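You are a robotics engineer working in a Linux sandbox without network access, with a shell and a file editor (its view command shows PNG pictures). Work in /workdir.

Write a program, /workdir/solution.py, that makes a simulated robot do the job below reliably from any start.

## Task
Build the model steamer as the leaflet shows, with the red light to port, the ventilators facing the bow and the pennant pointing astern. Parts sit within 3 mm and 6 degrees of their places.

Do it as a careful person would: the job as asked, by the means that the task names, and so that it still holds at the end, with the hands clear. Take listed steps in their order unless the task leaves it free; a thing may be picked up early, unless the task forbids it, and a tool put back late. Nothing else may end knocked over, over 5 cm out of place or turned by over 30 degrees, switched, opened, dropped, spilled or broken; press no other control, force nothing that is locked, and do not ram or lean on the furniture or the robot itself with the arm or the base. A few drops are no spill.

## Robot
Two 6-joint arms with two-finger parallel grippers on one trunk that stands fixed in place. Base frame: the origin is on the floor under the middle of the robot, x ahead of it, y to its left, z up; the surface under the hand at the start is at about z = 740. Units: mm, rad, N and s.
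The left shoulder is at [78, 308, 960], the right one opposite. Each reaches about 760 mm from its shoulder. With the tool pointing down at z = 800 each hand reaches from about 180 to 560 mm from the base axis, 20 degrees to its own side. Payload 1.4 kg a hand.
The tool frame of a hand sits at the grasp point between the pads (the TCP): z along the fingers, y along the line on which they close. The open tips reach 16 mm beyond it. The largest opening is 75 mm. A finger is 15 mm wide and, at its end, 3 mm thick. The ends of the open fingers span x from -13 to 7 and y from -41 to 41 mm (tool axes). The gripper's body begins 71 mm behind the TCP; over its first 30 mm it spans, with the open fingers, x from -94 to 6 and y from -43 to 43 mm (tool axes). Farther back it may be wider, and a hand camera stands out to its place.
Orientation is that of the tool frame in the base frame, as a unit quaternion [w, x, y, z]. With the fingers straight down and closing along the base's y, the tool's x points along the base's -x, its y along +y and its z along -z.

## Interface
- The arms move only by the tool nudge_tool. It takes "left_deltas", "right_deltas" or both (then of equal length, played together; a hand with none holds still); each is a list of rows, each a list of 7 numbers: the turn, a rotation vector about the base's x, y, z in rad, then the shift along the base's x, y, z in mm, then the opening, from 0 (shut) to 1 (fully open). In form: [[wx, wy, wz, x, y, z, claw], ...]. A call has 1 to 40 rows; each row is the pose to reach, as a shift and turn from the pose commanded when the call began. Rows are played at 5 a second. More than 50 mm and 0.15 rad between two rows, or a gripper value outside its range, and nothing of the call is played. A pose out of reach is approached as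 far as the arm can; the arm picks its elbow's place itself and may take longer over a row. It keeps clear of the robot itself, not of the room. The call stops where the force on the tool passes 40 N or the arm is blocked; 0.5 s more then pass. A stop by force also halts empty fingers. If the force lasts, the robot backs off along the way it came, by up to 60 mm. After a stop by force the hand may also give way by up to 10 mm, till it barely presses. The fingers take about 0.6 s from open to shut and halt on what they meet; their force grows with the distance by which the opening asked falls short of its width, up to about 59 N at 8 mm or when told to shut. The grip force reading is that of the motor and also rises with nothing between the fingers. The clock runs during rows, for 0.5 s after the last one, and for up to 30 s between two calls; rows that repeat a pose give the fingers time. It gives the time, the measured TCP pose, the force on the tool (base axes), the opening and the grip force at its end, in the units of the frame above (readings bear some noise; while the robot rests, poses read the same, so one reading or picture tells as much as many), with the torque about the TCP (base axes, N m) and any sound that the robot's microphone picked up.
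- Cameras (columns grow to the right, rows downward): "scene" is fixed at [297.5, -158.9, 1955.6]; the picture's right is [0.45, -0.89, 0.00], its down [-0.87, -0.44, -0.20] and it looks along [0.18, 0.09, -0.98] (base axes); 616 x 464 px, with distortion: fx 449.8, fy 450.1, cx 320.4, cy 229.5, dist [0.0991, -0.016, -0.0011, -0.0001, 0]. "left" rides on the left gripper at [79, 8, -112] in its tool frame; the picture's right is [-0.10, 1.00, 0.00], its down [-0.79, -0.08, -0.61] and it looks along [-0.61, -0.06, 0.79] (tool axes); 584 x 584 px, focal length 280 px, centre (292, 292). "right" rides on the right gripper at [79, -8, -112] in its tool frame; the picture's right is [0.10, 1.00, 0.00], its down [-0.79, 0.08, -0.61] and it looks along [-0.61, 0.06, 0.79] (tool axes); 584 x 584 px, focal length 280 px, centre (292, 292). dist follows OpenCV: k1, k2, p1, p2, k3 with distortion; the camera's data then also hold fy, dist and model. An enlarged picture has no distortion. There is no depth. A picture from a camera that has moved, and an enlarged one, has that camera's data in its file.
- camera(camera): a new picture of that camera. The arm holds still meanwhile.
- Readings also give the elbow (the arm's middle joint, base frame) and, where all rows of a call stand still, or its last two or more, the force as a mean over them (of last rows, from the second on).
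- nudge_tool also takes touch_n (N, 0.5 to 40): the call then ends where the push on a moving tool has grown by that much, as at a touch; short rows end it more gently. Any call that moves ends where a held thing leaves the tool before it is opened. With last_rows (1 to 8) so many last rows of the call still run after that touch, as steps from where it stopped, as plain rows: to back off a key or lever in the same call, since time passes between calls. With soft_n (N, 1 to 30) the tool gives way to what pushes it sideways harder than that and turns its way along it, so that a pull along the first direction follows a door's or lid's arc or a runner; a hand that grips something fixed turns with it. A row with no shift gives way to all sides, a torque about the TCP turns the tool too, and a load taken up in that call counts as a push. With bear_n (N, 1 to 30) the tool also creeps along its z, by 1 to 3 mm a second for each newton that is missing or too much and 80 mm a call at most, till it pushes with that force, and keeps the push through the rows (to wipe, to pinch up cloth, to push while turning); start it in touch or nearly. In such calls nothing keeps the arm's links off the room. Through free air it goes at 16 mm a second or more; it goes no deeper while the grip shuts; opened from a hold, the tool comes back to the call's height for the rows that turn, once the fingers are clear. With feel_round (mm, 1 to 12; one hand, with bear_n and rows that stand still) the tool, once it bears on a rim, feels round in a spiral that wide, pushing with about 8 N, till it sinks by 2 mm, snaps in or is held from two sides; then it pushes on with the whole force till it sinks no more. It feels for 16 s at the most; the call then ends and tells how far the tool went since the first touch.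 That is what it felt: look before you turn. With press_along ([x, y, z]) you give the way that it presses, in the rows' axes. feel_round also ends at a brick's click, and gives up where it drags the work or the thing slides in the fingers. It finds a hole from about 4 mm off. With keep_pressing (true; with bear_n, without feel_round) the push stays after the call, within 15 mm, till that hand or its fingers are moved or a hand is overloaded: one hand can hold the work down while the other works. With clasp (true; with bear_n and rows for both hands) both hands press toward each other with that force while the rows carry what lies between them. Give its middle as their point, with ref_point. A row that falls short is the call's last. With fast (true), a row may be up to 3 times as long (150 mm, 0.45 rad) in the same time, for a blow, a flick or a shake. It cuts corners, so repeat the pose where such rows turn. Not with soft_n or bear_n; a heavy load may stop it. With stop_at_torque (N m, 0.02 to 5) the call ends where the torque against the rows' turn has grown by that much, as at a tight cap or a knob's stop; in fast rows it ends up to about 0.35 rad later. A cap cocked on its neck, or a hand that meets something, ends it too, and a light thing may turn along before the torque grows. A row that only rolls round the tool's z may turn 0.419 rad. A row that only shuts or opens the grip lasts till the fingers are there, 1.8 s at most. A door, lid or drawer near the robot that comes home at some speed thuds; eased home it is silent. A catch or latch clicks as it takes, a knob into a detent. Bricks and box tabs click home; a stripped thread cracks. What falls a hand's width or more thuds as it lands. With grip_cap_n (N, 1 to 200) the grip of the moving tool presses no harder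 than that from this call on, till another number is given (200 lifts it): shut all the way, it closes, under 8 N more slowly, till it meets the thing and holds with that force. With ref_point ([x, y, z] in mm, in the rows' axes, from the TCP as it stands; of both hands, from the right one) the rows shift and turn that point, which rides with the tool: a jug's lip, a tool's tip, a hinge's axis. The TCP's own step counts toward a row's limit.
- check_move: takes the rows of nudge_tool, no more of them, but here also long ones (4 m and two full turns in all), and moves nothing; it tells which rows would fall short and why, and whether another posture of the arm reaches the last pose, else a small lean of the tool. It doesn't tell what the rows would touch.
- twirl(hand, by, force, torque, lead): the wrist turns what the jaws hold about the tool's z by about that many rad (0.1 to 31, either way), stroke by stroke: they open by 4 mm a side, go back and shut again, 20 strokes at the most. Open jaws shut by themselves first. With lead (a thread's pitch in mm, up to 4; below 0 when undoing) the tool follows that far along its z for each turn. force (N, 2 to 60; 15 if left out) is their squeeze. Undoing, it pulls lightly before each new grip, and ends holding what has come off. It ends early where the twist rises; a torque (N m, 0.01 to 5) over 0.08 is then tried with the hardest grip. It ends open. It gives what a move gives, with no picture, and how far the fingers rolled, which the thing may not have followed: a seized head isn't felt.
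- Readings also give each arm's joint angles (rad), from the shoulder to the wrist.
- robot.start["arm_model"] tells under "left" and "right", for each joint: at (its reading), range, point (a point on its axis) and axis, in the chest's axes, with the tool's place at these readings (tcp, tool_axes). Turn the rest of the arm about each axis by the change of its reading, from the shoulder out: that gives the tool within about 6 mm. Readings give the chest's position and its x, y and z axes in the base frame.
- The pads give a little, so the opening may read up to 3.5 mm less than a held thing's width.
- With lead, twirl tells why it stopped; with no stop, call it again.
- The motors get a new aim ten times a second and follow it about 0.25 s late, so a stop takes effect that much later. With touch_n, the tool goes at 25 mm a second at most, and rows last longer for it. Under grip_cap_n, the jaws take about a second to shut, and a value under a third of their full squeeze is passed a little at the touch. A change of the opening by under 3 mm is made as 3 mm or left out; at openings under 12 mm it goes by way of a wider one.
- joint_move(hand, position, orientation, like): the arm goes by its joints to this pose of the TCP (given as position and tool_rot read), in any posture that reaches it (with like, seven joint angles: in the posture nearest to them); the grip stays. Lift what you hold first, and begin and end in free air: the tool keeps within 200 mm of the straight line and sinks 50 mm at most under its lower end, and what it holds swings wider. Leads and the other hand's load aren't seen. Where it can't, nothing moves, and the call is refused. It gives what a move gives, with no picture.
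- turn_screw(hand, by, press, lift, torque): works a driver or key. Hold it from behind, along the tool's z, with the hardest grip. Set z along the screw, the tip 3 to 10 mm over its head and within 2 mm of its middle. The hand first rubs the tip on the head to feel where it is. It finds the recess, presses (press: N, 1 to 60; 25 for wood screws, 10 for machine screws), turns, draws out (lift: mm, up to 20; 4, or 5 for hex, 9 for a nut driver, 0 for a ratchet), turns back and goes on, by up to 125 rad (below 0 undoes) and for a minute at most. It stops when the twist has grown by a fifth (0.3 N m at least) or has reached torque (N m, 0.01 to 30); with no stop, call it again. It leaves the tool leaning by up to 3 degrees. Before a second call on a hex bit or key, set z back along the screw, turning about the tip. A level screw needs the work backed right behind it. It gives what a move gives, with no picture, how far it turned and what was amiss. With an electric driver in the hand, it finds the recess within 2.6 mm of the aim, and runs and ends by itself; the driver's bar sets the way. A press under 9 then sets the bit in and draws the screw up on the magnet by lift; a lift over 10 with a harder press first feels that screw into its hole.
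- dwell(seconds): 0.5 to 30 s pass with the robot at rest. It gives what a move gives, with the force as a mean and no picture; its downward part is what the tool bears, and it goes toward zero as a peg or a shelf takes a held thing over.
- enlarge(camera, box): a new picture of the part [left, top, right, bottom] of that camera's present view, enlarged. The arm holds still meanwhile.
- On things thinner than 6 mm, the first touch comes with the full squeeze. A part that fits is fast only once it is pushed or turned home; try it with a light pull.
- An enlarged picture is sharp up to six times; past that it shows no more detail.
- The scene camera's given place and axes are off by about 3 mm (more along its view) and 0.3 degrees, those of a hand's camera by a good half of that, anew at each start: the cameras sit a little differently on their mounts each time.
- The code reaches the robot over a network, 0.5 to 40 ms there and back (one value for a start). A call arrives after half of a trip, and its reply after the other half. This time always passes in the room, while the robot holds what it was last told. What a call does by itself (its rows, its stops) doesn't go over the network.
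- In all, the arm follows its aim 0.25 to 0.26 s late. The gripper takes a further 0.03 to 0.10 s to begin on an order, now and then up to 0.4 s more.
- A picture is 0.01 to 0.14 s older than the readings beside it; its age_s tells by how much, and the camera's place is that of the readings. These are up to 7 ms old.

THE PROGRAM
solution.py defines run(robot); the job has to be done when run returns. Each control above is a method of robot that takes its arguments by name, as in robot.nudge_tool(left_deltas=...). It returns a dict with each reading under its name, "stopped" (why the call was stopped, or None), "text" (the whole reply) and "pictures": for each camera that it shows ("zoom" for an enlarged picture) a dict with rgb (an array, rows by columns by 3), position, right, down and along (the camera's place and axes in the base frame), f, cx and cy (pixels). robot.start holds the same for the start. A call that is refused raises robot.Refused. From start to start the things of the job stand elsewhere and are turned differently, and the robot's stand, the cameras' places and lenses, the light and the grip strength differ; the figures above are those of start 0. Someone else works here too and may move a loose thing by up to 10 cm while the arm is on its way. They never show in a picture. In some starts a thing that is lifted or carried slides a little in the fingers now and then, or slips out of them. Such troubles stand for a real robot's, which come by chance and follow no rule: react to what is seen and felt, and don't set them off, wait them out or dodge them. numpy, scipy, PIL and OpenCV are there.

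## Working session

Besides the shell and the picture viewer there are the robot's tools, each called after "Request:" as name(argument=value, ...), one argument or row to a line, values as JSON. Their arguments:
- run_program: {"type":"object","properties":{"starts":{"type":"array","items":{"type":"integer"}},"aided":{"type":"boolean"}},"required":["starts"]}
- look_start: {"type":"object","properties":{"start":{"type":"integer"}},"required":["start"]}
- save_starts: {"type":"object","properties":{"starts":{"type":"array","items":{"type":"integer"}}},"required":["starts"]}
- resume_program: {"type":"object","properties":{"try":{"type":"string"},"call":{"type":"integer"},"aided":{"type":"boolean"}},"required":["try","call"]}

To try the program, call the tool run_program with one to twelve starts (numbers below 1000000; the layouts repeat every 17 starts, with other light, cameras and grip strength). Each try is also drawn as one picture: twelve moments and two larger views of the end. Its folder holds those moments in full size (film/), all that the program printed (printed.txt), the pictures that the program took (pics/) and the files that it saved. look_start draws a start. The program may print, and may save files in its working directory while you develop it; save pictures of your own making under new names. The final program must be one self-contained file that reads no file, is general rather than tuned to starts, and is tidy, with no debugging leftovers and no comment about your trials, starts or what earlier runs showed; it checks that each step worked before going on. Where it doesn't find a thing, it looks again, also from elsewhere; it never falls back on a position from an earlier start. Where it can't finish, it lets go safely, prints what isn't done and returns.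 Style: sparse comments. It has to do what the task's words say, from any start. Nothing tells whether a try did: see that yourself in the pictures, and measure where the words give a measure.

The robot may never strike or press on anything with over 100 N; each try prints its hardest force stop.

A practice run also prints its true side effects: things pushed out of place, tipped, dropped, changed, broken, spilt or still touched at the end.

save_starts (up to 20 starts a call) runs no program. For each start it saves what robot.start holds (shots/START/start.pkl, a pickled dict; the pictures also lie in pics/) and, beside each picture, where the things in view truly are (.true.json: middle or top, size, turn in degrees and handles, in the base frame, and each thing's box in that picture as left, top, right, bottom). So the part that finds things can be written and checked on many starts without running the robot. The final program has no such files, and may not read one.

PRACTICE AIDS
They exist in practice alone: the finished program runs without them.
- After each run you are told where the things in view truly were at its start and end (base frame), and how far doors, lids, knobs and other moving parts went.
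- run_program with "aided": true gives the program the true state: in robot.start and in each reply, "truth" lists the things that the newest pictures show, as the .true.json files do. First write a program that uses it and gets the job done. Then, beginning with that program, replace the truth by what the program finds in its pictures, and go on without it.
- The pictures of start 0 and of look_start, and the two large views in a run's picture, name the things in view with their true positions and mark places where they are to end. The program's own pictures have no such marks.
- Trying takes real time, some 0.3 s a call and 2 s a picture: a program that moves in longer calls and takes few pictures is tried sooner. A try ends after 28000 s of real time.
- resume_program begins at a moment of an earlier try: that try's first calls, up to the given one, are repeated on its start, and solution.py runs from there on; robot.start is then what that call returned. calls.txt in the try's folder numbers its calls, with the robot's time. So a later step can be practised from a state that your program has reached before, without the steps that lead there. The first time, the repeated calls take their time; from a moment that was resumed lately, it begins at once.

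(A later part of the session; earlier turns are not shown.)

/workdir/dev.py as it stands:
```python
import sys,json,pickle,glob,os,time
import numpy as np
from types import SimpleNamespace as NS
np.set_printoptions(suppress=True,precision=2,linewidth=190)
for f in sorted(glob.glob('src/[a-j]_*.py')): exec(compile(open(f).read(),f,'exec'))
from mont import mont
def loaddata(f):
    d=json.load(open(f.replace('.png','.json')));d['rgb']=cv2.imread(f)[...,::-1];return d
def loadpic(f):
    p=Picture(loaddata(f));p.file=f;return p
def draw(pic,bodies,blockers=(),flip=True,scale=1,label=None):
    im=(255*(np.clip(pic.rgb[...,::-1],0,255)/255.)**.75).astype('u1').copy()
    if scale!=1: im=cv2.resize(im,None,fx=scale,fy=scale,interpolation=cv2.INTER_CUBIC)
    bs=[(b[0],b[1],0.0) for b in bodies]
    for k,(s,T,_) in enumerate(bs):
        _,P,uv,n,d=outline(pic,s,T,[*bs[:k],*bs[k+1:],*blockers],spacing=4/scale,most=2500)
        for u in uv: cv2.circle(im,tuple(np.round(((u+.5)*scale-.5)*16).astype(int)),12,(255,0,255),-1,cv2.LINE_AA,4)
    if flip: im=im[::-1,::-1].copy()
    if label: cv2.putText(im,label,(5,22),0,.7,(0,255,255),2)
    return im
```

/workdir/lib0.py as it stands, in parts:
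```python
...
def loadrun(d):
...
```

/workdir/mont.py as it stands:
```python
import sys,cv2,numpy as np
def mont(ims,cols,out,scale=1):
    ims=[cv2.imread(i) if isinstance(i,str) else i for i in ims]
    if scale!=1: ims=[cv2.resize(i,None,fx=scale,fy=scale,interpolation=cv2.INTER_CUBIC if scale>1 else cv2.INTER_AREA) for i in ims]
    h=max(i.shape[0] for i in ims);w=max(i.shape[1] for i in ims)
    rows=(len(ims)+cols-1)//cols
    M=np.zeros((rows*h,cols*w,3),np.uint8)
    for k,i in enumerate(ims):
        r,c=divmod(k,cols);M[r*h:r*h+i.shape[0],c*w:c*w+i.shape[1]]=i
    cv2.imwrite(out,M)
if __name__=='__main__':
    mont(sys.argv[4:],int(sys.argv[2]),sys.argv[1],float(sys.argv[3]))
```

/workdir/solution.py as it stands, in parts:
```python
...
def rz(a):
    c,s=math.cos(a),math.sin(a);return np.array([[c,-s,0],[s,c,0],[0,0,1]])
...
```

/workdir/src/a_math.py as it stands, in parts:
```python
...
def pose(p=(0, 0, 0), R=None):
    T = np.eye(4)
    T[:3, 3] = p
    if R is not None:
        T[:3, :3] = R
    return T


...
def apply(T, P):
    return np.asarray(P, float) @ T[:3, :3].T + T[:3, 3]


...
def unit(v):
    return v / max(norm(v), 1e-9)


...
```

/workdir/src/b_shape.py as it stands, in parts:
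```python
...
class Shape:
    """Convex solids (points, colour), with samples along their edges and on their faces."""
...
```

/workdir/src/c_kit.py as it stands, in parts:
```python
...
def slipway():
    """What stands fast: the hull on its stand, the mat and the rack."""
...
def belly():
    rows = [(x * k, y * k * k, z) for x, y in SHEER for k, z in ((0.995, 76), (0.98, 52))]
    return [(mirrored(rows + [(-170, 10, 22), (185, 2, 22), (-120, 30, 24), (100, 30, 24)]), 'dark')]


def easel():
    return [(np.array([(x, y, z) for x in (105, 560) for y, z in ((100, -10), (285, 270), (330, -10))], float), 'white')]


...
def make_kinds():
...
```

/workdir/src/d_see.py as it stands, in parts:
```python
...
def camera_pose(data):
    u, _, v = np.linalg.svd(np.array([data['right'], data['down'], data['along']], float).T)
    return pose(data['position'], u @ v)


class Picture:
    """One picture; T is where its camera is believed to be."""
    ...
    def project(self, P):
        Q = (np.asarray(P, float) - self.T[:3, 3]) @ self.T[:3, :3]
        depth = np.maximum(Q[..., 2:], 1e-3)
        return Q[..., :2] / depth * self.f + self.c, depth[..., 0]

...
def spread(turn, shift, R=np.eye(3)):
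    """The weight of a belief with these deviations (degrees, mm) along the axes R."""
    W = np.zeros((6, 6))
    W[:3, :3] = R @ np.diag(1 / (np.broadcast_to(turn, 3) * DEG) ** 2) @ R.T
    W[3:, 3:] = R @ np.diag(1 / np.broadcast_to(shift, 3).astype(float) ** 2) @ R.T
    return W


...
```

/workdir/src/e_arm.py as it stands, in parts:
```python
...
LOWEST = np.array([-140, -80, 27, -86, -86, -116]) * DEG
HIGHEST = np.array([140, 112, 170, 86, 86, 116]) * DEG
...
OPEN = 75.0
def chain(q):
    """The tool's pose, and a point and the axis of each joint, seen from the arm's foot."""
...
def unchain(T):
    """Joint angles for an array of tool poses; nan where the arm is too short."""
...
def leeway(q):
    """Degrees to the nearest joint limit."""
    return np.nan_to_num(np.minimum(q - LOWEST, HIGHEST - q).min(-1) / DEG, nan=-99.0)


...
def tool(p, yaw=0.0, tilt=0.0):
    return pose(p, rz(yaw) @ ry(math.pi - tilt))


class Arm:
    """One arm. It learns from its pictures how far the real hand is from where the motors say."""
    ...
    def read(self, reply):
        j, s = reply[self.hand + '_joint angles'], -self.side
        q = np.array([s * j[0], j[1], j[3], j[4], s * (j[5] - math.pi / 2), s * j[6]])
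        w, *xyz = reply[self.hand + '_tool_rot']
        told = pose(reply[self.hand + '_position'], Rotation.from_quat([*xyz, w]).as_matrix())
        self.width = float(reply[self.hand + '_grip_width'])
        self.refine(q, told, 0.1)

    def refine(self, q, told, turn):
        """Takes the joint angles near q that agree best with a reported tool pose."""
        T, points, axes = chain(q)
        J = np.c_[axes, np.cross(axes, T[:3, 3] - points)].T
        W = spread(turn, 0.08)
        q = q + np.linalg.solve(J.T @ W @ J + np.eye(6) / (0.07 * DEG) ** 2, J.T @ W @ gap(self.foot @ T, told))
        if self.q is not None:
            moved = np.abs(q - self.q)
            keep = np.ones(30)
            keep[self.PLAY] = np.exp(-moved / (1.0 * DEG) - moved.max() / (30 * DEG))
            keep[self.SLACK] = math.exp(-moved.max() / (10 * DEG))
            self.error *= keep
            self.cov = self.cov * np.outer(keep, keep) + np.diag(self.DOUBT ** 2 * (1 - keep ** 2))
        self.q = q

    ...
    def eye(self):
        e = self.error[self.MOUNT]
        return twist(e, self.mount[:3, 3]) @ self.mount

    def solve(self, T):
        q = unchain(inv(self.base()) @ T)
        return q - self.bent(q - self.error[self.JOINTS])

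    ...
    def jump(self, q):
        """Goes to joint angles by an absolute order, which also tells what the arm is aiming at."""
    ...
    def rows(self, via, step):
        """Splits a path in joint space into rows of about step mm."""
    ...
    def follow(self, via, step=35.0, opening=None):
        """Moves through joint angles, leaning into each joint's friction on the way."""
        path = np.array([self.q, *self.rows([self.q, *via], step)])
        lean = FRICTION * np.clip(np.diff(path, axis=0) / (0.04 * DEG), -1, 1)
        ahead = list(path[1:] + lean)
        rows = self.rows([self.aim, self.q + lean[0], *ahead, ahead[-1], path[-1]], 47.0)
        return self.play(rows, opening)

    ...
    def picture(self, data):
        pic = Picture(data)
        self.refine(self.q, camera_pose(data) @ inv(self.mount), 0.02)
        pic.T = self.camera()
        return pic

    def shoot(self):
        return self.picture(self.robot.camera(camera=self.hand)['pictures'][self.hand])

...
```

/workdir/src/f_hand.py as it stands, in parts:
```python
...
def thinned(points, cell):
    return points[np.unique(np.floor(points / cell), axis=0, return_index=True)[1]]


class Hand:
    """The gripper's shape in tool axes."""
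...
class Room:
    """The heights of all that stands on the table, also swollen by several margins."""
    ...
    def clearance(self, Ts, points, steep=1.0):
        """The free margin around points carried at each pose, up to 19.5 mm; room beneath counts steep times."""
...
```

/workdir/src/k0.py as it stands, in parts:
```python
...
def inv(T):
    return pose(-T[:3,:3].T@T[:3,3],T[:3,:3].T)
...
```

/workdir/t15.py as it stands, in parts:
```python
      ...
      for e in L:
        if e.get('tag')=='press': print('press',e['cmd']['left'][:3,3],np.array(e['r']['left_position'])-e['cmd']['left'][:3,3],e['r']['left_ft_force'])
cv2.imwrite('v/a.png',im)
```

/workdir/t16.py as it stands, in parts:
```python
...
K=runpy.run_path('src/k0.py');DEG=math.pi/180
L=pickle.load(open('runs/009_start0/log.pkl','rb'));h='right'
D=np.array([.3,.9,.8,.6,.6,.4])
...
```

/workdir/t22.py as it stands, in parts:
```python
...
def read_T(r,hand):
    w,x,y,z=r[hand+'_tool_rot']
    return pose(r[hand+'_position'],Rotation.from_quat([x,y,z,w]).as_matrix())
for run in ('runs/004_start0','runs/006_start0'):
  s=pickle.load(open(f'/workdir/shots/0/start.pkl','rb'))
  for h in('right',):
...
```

```bash
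cd /workdir && cat > t23.py <<'E'
from dev import *
from lib0 import loadrun
def read_T(r,hand):
    w,x,y,z=r[hand+'_tool_rot']
    return pose(r[hand+'_position'],Rotation.from_quat([x,y,z,w]).as_matrix())
def qq(r,h):
    j=r[h+'_joint angles'];s=1 if h=='right' else -1
    return np.array([s*j[0],j[1],j[3],j[4],s*(j[5]-math.pi/2),s*j[6]])
L=pickle.load(open('runs/009_start0/log.pkl','rb'))
for a,b in list(zip(L,L[1:]))[:34]:
    print(b.get('j'),(qq(b['r'],'right')-qq(a['r'],'right'))/DEG,gap(read_T(a['r'],'right'),read_T(b['r'],'right'))*[57,57,57,1,1,1],np.array(b['r']['left_position'])-a['r']['left_position'],np.array(b['r']['right_elbow']))
s=pickle.load(open(f'/workdir/shots/0/start.pkl','rb'))
for h in('left','right'):
    a=Arm(NS(start=s),h);o=[]
    for e in loadrun('runs/004_start0'):
        if e['kind']=='cam' and e['cam']==h:
            C=camera_pose(json.load(open(e['file'].replace('.png','.json'))))@inv(a.mount);F=a.foot@chain(qq(e['r'],h))[0];T=read_T(e['r'],h)
            o.append(np.r_[(gap(F,T)[3:]@T[:3,:3]),gap(F,C)[3:]@T[:3,:3],gap(T,C)[3:]@T[:3,:3]])
    print(np.std(o,0))
E
python3 t23.py
```

```text
0 [ 0.11  0.    0.11  0.   -0.11  0.  ] [ 0.18  0.01  0.18 -0.6   0.5   0.2 ] [0. 0. 0.] [ 201.9 -254.1 1190.1]
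0 [0. 0. 0. 0. 0. 0.] [ 0.   0.   0.  -0.4  0.9 -0.2] [0. 0. 0.] [ 201.9 -254.1 1190.1]
0 [-0.11 -0.06  0.    0.    0.    0.  ] [-0.18 -0.01 -0.18  0.5  -1.3   0.1 ] [0. 0. 0.] [ 201.9 -254.1 1190.1]
0 [0.11 0.06 0.   0.   0.   0.  ] [ 0.07  0.01  0.15 -0.1   0.4   0.1 ] [0. 0. 0.] [ 201.9 -254.1 1190.1]
0 [-0.11  0.    0.    0.    0.    0.  ] [-0.07 -0.01 -0.15  0.3  -0.9   0.  ] [0. 0. 0.] [ 201.9 -254.1 1190.1]
0 [-0.06  0.    0.    0.11  0.    0.  ] [ 0.04  0.   -0.11  0.3  -0.8   0.1 ] [0. 0. 0.] [ 201.9 -254.1 1190.1]
0 [ 0.   -0.06  0.   -0.11  0.    0.  ] [-0.04 -0.    0.11 -0.2   0.5   0.  ] [0. 0. 0.] [ 201.9 -254.1 1190.1]
0 [0.   0.06 0.   0.   0.   0.  ] [0. 0. 0. 0. 0. 0.] [0. 0. 0.] [ 201.9 -254.1 1190.1]
0 [0.   0.   0.   0.11 0.   0.  ] [ 0.   0.   0.   0.2  0.1 -0.1] [0. 0. 0.] [ 201.9 -254.1 1190.1]
0 [-0.11  0.    0.   -0.11  0.    0.  ] [ 0.04  0.   -0.11  0.   -0.8  -0.2 ] [0. 0. 0.] [ 202.  -255.  1189.9]
0 [0.11 0.   0.   0.   0.   0.  ] [ 0.   0.   0.  -0.1  0.4  0.2] [0. 0. 0.] [ 202.1 -254.  1190. ]
0 [0.06 0.   0.   0.   0.   0.  ] [-0.04 -0.    0.11 -0.2   0.6   0.  ] [0. 0. 0.] [ 202.1 -254.  1190. ]
0 [0. 0. 0. 0. 0. 0.] [ 0.07  0.01  0.15 -0.1   0.5   0.1 ] [0. 0. 0.] [ 202.1 -254.  1190. ]
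0 [-0.06 -0.06  0.    0.    0.    0.  ] [-0.03 -0.   -0.25  0.3  -1.3  -0.1 ] [0. 0. 0.] [ 201.9 -255.1 1190. ]
0 [0.   0.06 0.   0.   0.   0.  ] [0.  0.  0.  0.  0.1 0. ] [0. 0. 0.] [ 201.9 -254.  1190. ]
0 [0. 0. 0. 0. 0. 0.] [0. 0. 0. 0. 0. 0.] [0. 0. 0.] [ 201.9 -254.  1190. ]
0 [0. 0. 0. 0. 0. 0.] [ 0.   0.   0.   0.  -0.1  0. ] [0. 0. 0.] [ 202. -255. 1190.]
0 [0. 0. 0. 0. 0. 0.] [ 0.07  0.01  0.15 -0.2   0.8   0.1 ] [0. 0. 0.] [ 202.  -254.  1189.9]
0 [-0.11 -0.06  0.    0.    0.    0.  ] [-0.07 -0.01 -0.15  0.3  -0.9   0.1 ] [0. 0. 0.] [ 202.1 -255.  1189.8]
0 [0.   0.06 0.   0.11 0.   0.  ] [ 0.   0.   0.   0.1 -0.1  0. ] [0. 0. 0.] [ 202.1 -255.  1189.8]
0 [ 0.    0.    0.   -0.11  0.    0.  ] [ 0.   0.   0.   0.  -0.2  0. ] [0. 0. 0.] [ 202.1 -255.  1189.8]
0 [0. 0. 0. 0. 0. 0.] [0.  0.  0.  0.  0.1 0. ] [0.  0.1 0. ] [ 202.1 -255.  1189.8]
0 [ 0.11 -0.06  0.    0.11  0.    0.  ] [-0.04 -0.    0.11 -0.2   0.7   0.2 ] [ 0.  -0.1  0. ] [ 202.1 -255.  1189.8]
0 [ 0.17  0.    0.   -0.11  0.    0.06] [ 0.11  0.01  0.04 -0.5   1.3  -0.2 ] [0. 0. 0.] [ 202.1 -254.  1190. ]
0 [0.11 0.06 0.   0.   0.   0.  ] [ 0.07  0.01  0.15 -0.2   1.5  -0.2 ] [0.  0.1 0. ] [ 202.1 -254.  1190. ]
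0 [ 0.11 -0.06  0.    0.    0.    0.  ] [-0.04 -0.    0.11 -0.5   0.5  -0.1 ] [ 0.  -0.1  0. ] [ 200.8 -253.1 1190. ]
0 [0. 0. 0. 0. 0. 0.] [ 0.   0.   0.  -0.1  0.5  0. ] [0. 0. 0.] [ 200.8 -253.1 1190. ]
0 [0.06 0.   0.   0.   0.   0.  ] [-0.04 -0.    0.11 -0.1   0.4   0.3 ] [0. 0. 0.] [ 200.8 -253.1 1190. ]
0 [0. 0. 0. 0. 0. 0.] [0.  0.  0.  0.  0.2 0. ] [0. 0. 0.] [ 200.8 -253.1 1190. ]
0 [0. 0. 0. 0. 0. 0.] [ 0.04  0.   -0.11  0.   -0.2   0.  ] [0. 0. 0.] [ 200.8 -253.1 1190. ]
1 [0.   0.17 0.   0.11 0.   0.  ] [-0.02  0.21  0.01 -0.5   0.1  -1.5 ] [0.  0.1 0. ] [ 202.  -253.1 1190.1]
1 [0.   0.52 0.   0.   0.   0.  ] [-0.15  0.49 -0.04 -0.1  -0.2  -4.4 ] [0. 0. 0.] [ 204. -252. 1189.]
1 [ 0.    0.97 -0.23  0.23  0.    0.  ] [-0.37  0.91  0.15  0.    0.3  -7.3 ] [ 0.  -0.1  0. ] [ 208.  -251.1 1186.9]
1 [ 0.    1.2  -0.29  0.    0.    0.  ] [-0.27  0.95 -0.18  0.   -0.5  -9.4 ] [0. 0. 0.] [ 211.8 -250.2 1184. ]
[0.24 0.26 0.26 0.29 0.28 0.26 0.26 0.12 0.17]
[0.25 0.28 0.26 0.39 0.4  0.29 0.34 0.3  0.23]
```

```bash
cd /workdir && python3 - <<'E'
s=open('src/e_arm.py').read()
s=s.replace("        self.refine(self.q, camera_pose(data) @ inv(self.mount), 0.02)\n","")
old=s[s.index("        self.refine(q, told, 0.1)"):s.index("        q = q + np.linalg.solve(J.T @ W")]
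s=s.replace(old,'''        T, points, axes = chain(q)
        J, W = np.c_[axes, np.cross(axes, T[:3, 3] - points)].T, spread(0.05, 0.08)
''').replace("np.eye(6) / (0.07 * DEG) ** 2","np.eye(6) / (0.04 * DEG) ** 2")
open('src/e_arm.py','w').write(s)
E
cat > src/g_site.py <<'E'


# ---------------------------------------------------------------- what stands on the table, and moving among it


class Trouble(Exception):
    """A step went wrong; the job looks again and goes on from what it sees."""


class Part:
    def __init__(self, name, kind, T):
        self.name, self.kind, self.shape, self.T = name, kind, kind.shape, T
        self.step = None

    def middle(self):
        return apply(self.T, self.shape.centre)


class Site:
    """The ship, the parts and the two arms."""

    def __init__(self, robot):
        self.robot, self.hand, self.kinds = robot, Hand(), make_kinds()
        self.slipway, self.belly, self.easel = Shape(slipway(), 1.2), Shape(belly(), 8), Shape(easel(), 20)
        self.unknown = Shape([(box(-600, 600, -300, 300, 0, 85), 'dark'), (box(200, 380, -270, -210, 0, 160), 'dark')], 50)
        self.arms = [Arm(robot, 'left'), Arm(robot, 'right')]
        self.ship, self.parts, self.surveyed = None, [], False

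    def fixtures(self):
        return [(self.slipway, self.ship), *[(p.shape, p.T) for p in self.parts if p.step is not None]]

    def lying(self, but=None):
        held = [arm.held for arm in self.arms]
        return [p for p in self.parts if p is not but and p not in held]

    def room(self, but=None):
        if self.ship is None:
            return Room([])
        fast = [self.slipway, self.easel] + [self.unknown] * (not self.surveyed)
        return Room([*[(shape, self.ship) for shape in fast], *[(p.shape, p.T) for p in self.lying(but)]])

    def blockers(self, arm, but=(), fixtures=True):
        """All that may hide something from a camera."""
        bodies = [(p.shape, p.T, 0.5) for p in self.lying() if p not in but and (fixtures or p.step is None)]
        bodies += [(self.belly, self.ship, 0.0)] + [(self.slipway, self.ship, -0.3)] * fixtures
        if arm:
            bodies += self.hand.bodies(arm.pose(), arm.width, 1.5)
            if arm.held and arm.held not in but:
                bodies.append((arm.held.shape, arm.pose() @ arm.grip, 1.0))
        return bodies

    def carried(self, arm, width):
        points = self.hand.points(width)
        if arm.held:
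            points = np.vstack([points, apply(arm.grip, thinned(arm.held.shape.edge, 6.0))])
        return points

    def travel(self, arm, goal, room, opening=None):
        """Moves an arm to joint angles by the shortest of several ways that keeps clear of everything."""
        if not arm.in_step:
            arm.jump(np.clip(arm.q, LOWEST, HIGHEST))
        points = self.carried(arm, arm.width if opening is None else max(opening, arm.width))
        start, best = arm.q, None
        raises = np.array([(0, 0), (7, 0), (14, 0), (24, 0), (36, 0), (24, 20), (40, 25), (55, 25)]) * DEG
        ups = [np.array([0, -back, fold, 0, 0, 0]) for back, fold in raises]
        ways = [[start, *np.clip([start + a, goal + b], LOWEST, HIGHEST), goal] for a in ups for b in ups]
        ends = room.clearance(np.array([arm.pose(start), arm.pose(goal)]), points)
        for way in sorted(ways, key=lambda way: norm(np.diff(way, axis=0), axis=1).sum()):
            Ts = np.array([arm.pose(q) for q in [start, *arm.rows(way, 12.0)]])
            gone = np.r_[0, np.cumsum(norm(np.diff(Ts[:, :3, 3], axis=0), axis=1))]
            wanted = np.minimum(19, np.minimum(ends[0] - 1.6 + 0.2 * gone, ends[1] - 1.6 + 0.2 * (gone[-1] - gone)))
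            lack = (wanted - room.clearance(Ts, points)).max()
            if best is None or lack < best[0] - 0.5:
                best = lack, way
            if lack <= 0:
                break
        if best[0] > 10:
            raise Trouble('no free way')
        if not arm.follow(best[1][1:], opening=opening):
            raise Trouble('the move was stopped')

    def park(self, arm, room=None):
        q = unchain(inv(arm.foot) @ tool((180, 560 * arm.side, 1040), 62 * DEG * arm.side, 15 * DEG))
        if np.abs(arm.q - q).max() > 5 * DEG:
            self.travel(arm, q, room or self.room())

    def viewpoint(self, arm, target, distance, room, tilt=15, turn=0):
        """Joint angles that show the target from about that far, with the tool tilted and turned about so."""
        radial = math.atan2(*(target - arm.foot[:3, 3])[1::-1])
        sight = unit(np.array([-0.2, 0, 1]))
        options = np.array(list(itertools.product((0.7, 0.85, 1, 1.2, 1.4), range(-30, 61, 10), range(-80, 81, 20))))
        Ts = np.array([tool(target, radial + b * DEG, a * DEG) @ pose(-arm.mount[:3, 3] - sight * distance * k)
                       for k, a, b in options])
        qs = arm.solve(Ts)
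        cost = 6 * np.abs(options[:, 0] - 1) + np.abs(options[:, 1] - tilt) / 15 + np.abs(options[:, 2] - turn) / 30
        good = np.flatnonzero((leeway(qs) > 3) & (np.hypot(*(Ts[:, :2, 3] - arm.foot[:2, 3]).T) > 150) & (Ts[:, 0, 3] > 190))
        good = good[room.clearance(Ts[good], self.carried(arm, OPEN)) > 19]
        if not len(good):
            raise Trouble('no place to look from')
        return qs[good[cost[good].argmin()]]
E
cat > build.py <<'E'
import sys,glob
tail=sys.argv[1] if len(sys.argv)>1 else None
s=''.join(open(f).read() for f in sorted(glob.glob('src/[a-j]_*.py')))
if tail: s+='\n'+open('src/zdev.py').read()+'\n'+open(tail).read()
open('solution.py','w').write(s)
print(len(s.splitlines()),'lines')
E
cat > src/zdev.py <<'E'
import pickle, time, traceback
np.set_printoptions(suppress=True, precision=2, linewidth=200)
LOG = []
class Logged:
    def __init__(s, robot):
        s._r = robot; s.start = robot.start; s.truth = {}; s.t = 0; s.n = 0; s.npic = 0
        s.see(robot.start)
    def see(s, r):
        if 'truth' in r: s.truth = r['truth']
        s.t = r.get('t', s.t)
    def __getattr__(s, name):
        def call(**kw):
            r = getattr(s._r, name)(**kw)
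            s.see(r); s.n += 1
            if r.get('pictures'): s.npic += 1
            LOG.append(dict(call=name, kw=kw, n=s.n, pics=list(r.get('pictures') or {}), r={k: v for k, v in r.items() if k not in ('pictures', 'text')}))
            if r.get('stopped'): print('   STOP', s.n, name, r['stopped'])
            return r
        return call
def mark(tag, **kw):
    LOG.append(dict(call='mark', tag=tag, pics=[], **kw))
def dev_run(robot, main):
    robot = Logged(robot); t0 = time.process_time()
    try:
        main(robot)
    except Exception:
        print(traceback.format_exc())
    print('calls', robot.n, 'pics', robot.npic, 't', robot.t, 'cpu', round(time.process_time() - t0))
    pickle.dump(LOG, open('log.pkl', 'wb'))
E
cat > x1.py <<'E'
def main(robot):
    site=Site(robot)
    for arm in site.arms: site.park(arm)
    fm=[t for t in robot.start['truth'] if t['name']=='foremast'][0]['centre']
    site.ship=pose((fm[0]+240,fm[1]+230,750),rz(-math.pi/2));mark('ship',T=site.ship)
    data=robot.camera(camera='scene')['pictures']['scene'];pic=Picture(data)
    for X in (-380,-20,340):
        uv=pic.project(apply(site.ship,box(X-200,X+200,-300,180,0,30)))[0]
        c=(uv.min(0)+uv.max(0))/2;h=((uv.max(0)-uv.min(0))/pic.size).max()*pic.size/2*.85
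        h=np.minimum(h,pic.size/2);c=np.clip(c,h,pic.size-h)
        robot.enlarge(camera='scene',box=[int(v) for v in (*(c-h),*(c+h))])
    room=site.room()
    for arm in site.arms:
        s=arm.side
        for X,Y,Z,d,tilt,turn in ((-120,-110,0,400,15,0),(-390,-150,0,380,0,0),(-360,70,0,380,20,0),(-60,0,85,300,45,25*s)):
            target=apply(site.ship,(X*s,Y,Z))
            q=site.viewpoint(arm,target,d,room,tilt,turn)
            site.travel(arm,q,room,opening=75 if X!=-360 else 25)
            print(arm.hand,q/DEG,arm.pose()[:3,3],'landing',(arm.q-q)/DEG)
            mark('look',hand=arm.hand)
            arm.shoot()
            if Z==0:
                for u in (160,424): arm.enlarge(np.array([u,146.]),146)
            else: arm.enlarge(np.array([292,200.]),146)
        site.park(arm,room)
def run(robot): dev_run(robot,main)
E
cat > fake.py <<'E'
"""kinematic stand-in for the robot, no rendering"""
import pickle,json,sys,runpy,numpy as np
from types import SimpleNamespace as NS
from scipy.spatial.transform import Rotation as Rot
N=NS(**runpy.run_path('solution.py'))
class Fake:
    def __init__(s,st):
        s.start=pickle.load(open(f'shots/{st}/start.pkl','rb'))
        s.start['truth']=json.load(open(f'shots/{st}/pics/000_scene.true.json'))['things']
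        s.a={h:N.Arm(s,h) for h in('left','right')};s.t=0
    def rd(s):
        r=dict(s.start);r['pictures']={};r['t']=s.t
        for h,a in s.a.items():
            j=a.q;sd=-a.side;T=a.foot@N.chain(j)[0]
            r[h+'_joint angles']=[sd*j[0],j[1],0,j[2],j[3],sd*j[4]+np.pi/2,sd*j[5]]
            r[h+'_position']=list(T[:3,3]);q=Rot.from_matrix(T[:3,:3]).as_quat();r[h+'_tool_rot']=[q[3],*q[:3]];r[h+'_grip_width']=a.width
        return r
    def nudge_tool(s,**kw):
        for h,A in s.a.items():
            if h+'_deltas' in kw:
                a=np.array([[0]*7]+kw[h+'_deltas']);assert len(a)<=41
                assert np.linalg.norm(np.diff(a[:,3:6],axis=0),axis=1).max()<=(150 if kw.get('fast') else 50)
                assert np.linalg.norm(np.diff(a[:,:3],axis=0),axis=1).max()<=(.45 if kw.get('fast') else .15)
                T=N.chain(A.q)[0];T[:3,3]+=a[-1,3:6];T[:3,:3]=Rot.from_rotvec(a[-1,:3]).as_matrix()@T[:3,:3];A.q=N.unchain(T);A.width=a[-1,6]*75
                s.t+=.3+.2*len(a)
        return s.rd()
    def joint_move(s,hand,position,orientation,like):
        w,x,y,z=orientation;A=s.a[hand];A.q=N.unchain(N.inv(A.foot)@N.pose(position,Rot.from_quat([x,y,z,w]).as_matrix()));return s.rd()
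    def camera(s,camera): return dict(stopped=None,pictures={camera:s.start['pictures'][camera]})
    def enlarge(s,camera,box):
        w,h=(616,464) if camera=='scene' else (584,584)
        assert 0<=box[0]<box[2]<=w and 0<=box[1]<box[3]<=h,box
        return dict(stopped=None,pictures={'zoom':s.start['pictures'][camera]})
for st in sys.argv[1:]: N.run(Fake(int(st)))
E
python3 build.py x1.py && time python3 fake.py 0 8 16
```

```text
1110 lines
left [-33.53  17.46  75.69  65.62  -0.39  -1.08] [ 385.51   84.65 1012.91] landing [-0. -0.  0. -0. -0.  0.]
left [ 0.29 13.04 82.06 73.9  -0.22 -1.24] [ 389.33  301.36 1006.82] landing [-0. -0.  0. -0. -0.  0.]
left [-2.97 24.19 76.87 47.47 -0.52 -0.89] [523.53 276.74 977.34] landing [-0. -0.  0. -0. -0.  0.]
left [-40.06  31.16  67.57  43.23 -17.84 -22.55] [479.18  -6.94 986.96] landing [-0. -0.  0. -0. -0.  0.]
right [14.87 25.02 61.33 82.6   0.2   1.14] [ 420.93 -203.87 1025.83] landing [-0. -0. -0.  0. -0. -0.]
right [-23.49  21.82  70.29  76.84   0.21   1.17] [ 395.74 -445.6  1007.19] landing [-0. -0.  0. -0. -0.  0.]
right [-12.31  28.02  71.16  49.32   0.52   0.9 ] [ 528.43 -403.06  977.54] landing [-0. -0.  0. -0. -0.  0.]
right [27.09 15.57 89.77 37.12 18.74 23.84] [ 478.58 -127.03  987.05] landing [-0. -0.  0. -0.  0. -0.]
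calls 40 pics 26 t 45.99999999999999 cpu 2
left [-20.32  17.74  75.37  65.66  -0.39  -1.07] [ 427.21  164.34 1012.72] landing [ 0.  0.  0. -0. -0.  0.]
left [13.62 29.04 59.75 80.12 -0.18 -1.04] [ 441.96  392.29 1006.71] landing [ 0.  0. -0.  0. -0. -0.]
left [ 6.22 39.   53.73 55.72 -0.45 -0.79] [575.3  356.86 977.1 ] landing [ 0. -0.  0. -0. -0.  0.]
left [-29.57  31.19  67.59  43.18 -17.84 -22.55] [528.21  74.51 986.65] landing [ 0. -0.  0. -0. -0. -0.]
right [24.52 21.22 70.5  67.03  0.35  0.96] [ 429.1  -131.95 1013.17] landing [-0. -0.  0. -0. -0. -0.]
right [-8.46 26.61 63.31 79.    0.17  0.98] [ 440.04 -356.3  1007.23] landing [ 0.  0. -0. -0. -0. -0.]
right [-2.73 37.64 55.91 54.9   0.42  0.73] [ 573.53 -325.14  977.46] landing [-0.  0. -0.  0. -0. -0.]
right [32.68 35.19 61.17 45.49 17.66 22.29] [527.51 -41.18 986.92] landing [ 0. -0.  0. -0. -0. -0.]
calls 40 pics 26 t 45.0 cpu 2
left [-41.94  15.06  78.83  64.9   -0.41  -1.14] [ 342.97   46.17 1012.97] landing [ 0. -0.  0. -0.  0.  0.]
left [-8.61  2.53 94.21 72.33 -0.26 -1.47] [ 338.73  257.4  1006.84] landing [ 0. -0.  0. -0.  0.  0.]
left [-8.38 35.45 52.83 70.39 -0.34 -0.93] [515.08 233.25 995.89] landing [-0. -0.  0. -0.  0.  0.]
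left [-46.91  28.08  72.25  41.71 -17.98 -22.75] [431.49 -45.65 987.1 ] landing [-0. -0.  0. -0. -0.  0.]
right [ 9.42 10.68 80.52 77.83  0.26  1.49] [ 371.34 -247.97 1026.21] landing [ 0.  0. -0.  0.  0.  0.]
right [-33.13  17.38  76.29  75.31   0.24   1.36] [ 351.43 -489.8  1007.57] landing [ 0.  0. -0.  0. -0.  0.]
right [-18.33  47.21  32.16  79.27   0.36   0.99] [ 522.91 -453.65  996.62] landing [ 0.  0. -0.  0.  0.  0.]
right [ 25.1    2.79 104.63  35.7   19.87  25.52] [ 430.19 -169.33  987.71] landing [ 0. -0. -0.  0.  0.  0.]
calls 40 pics 26 t 47.40000000000001 cpu 2
real	0m6.640s
user	0m7.795s
sys	0m0.227s
```

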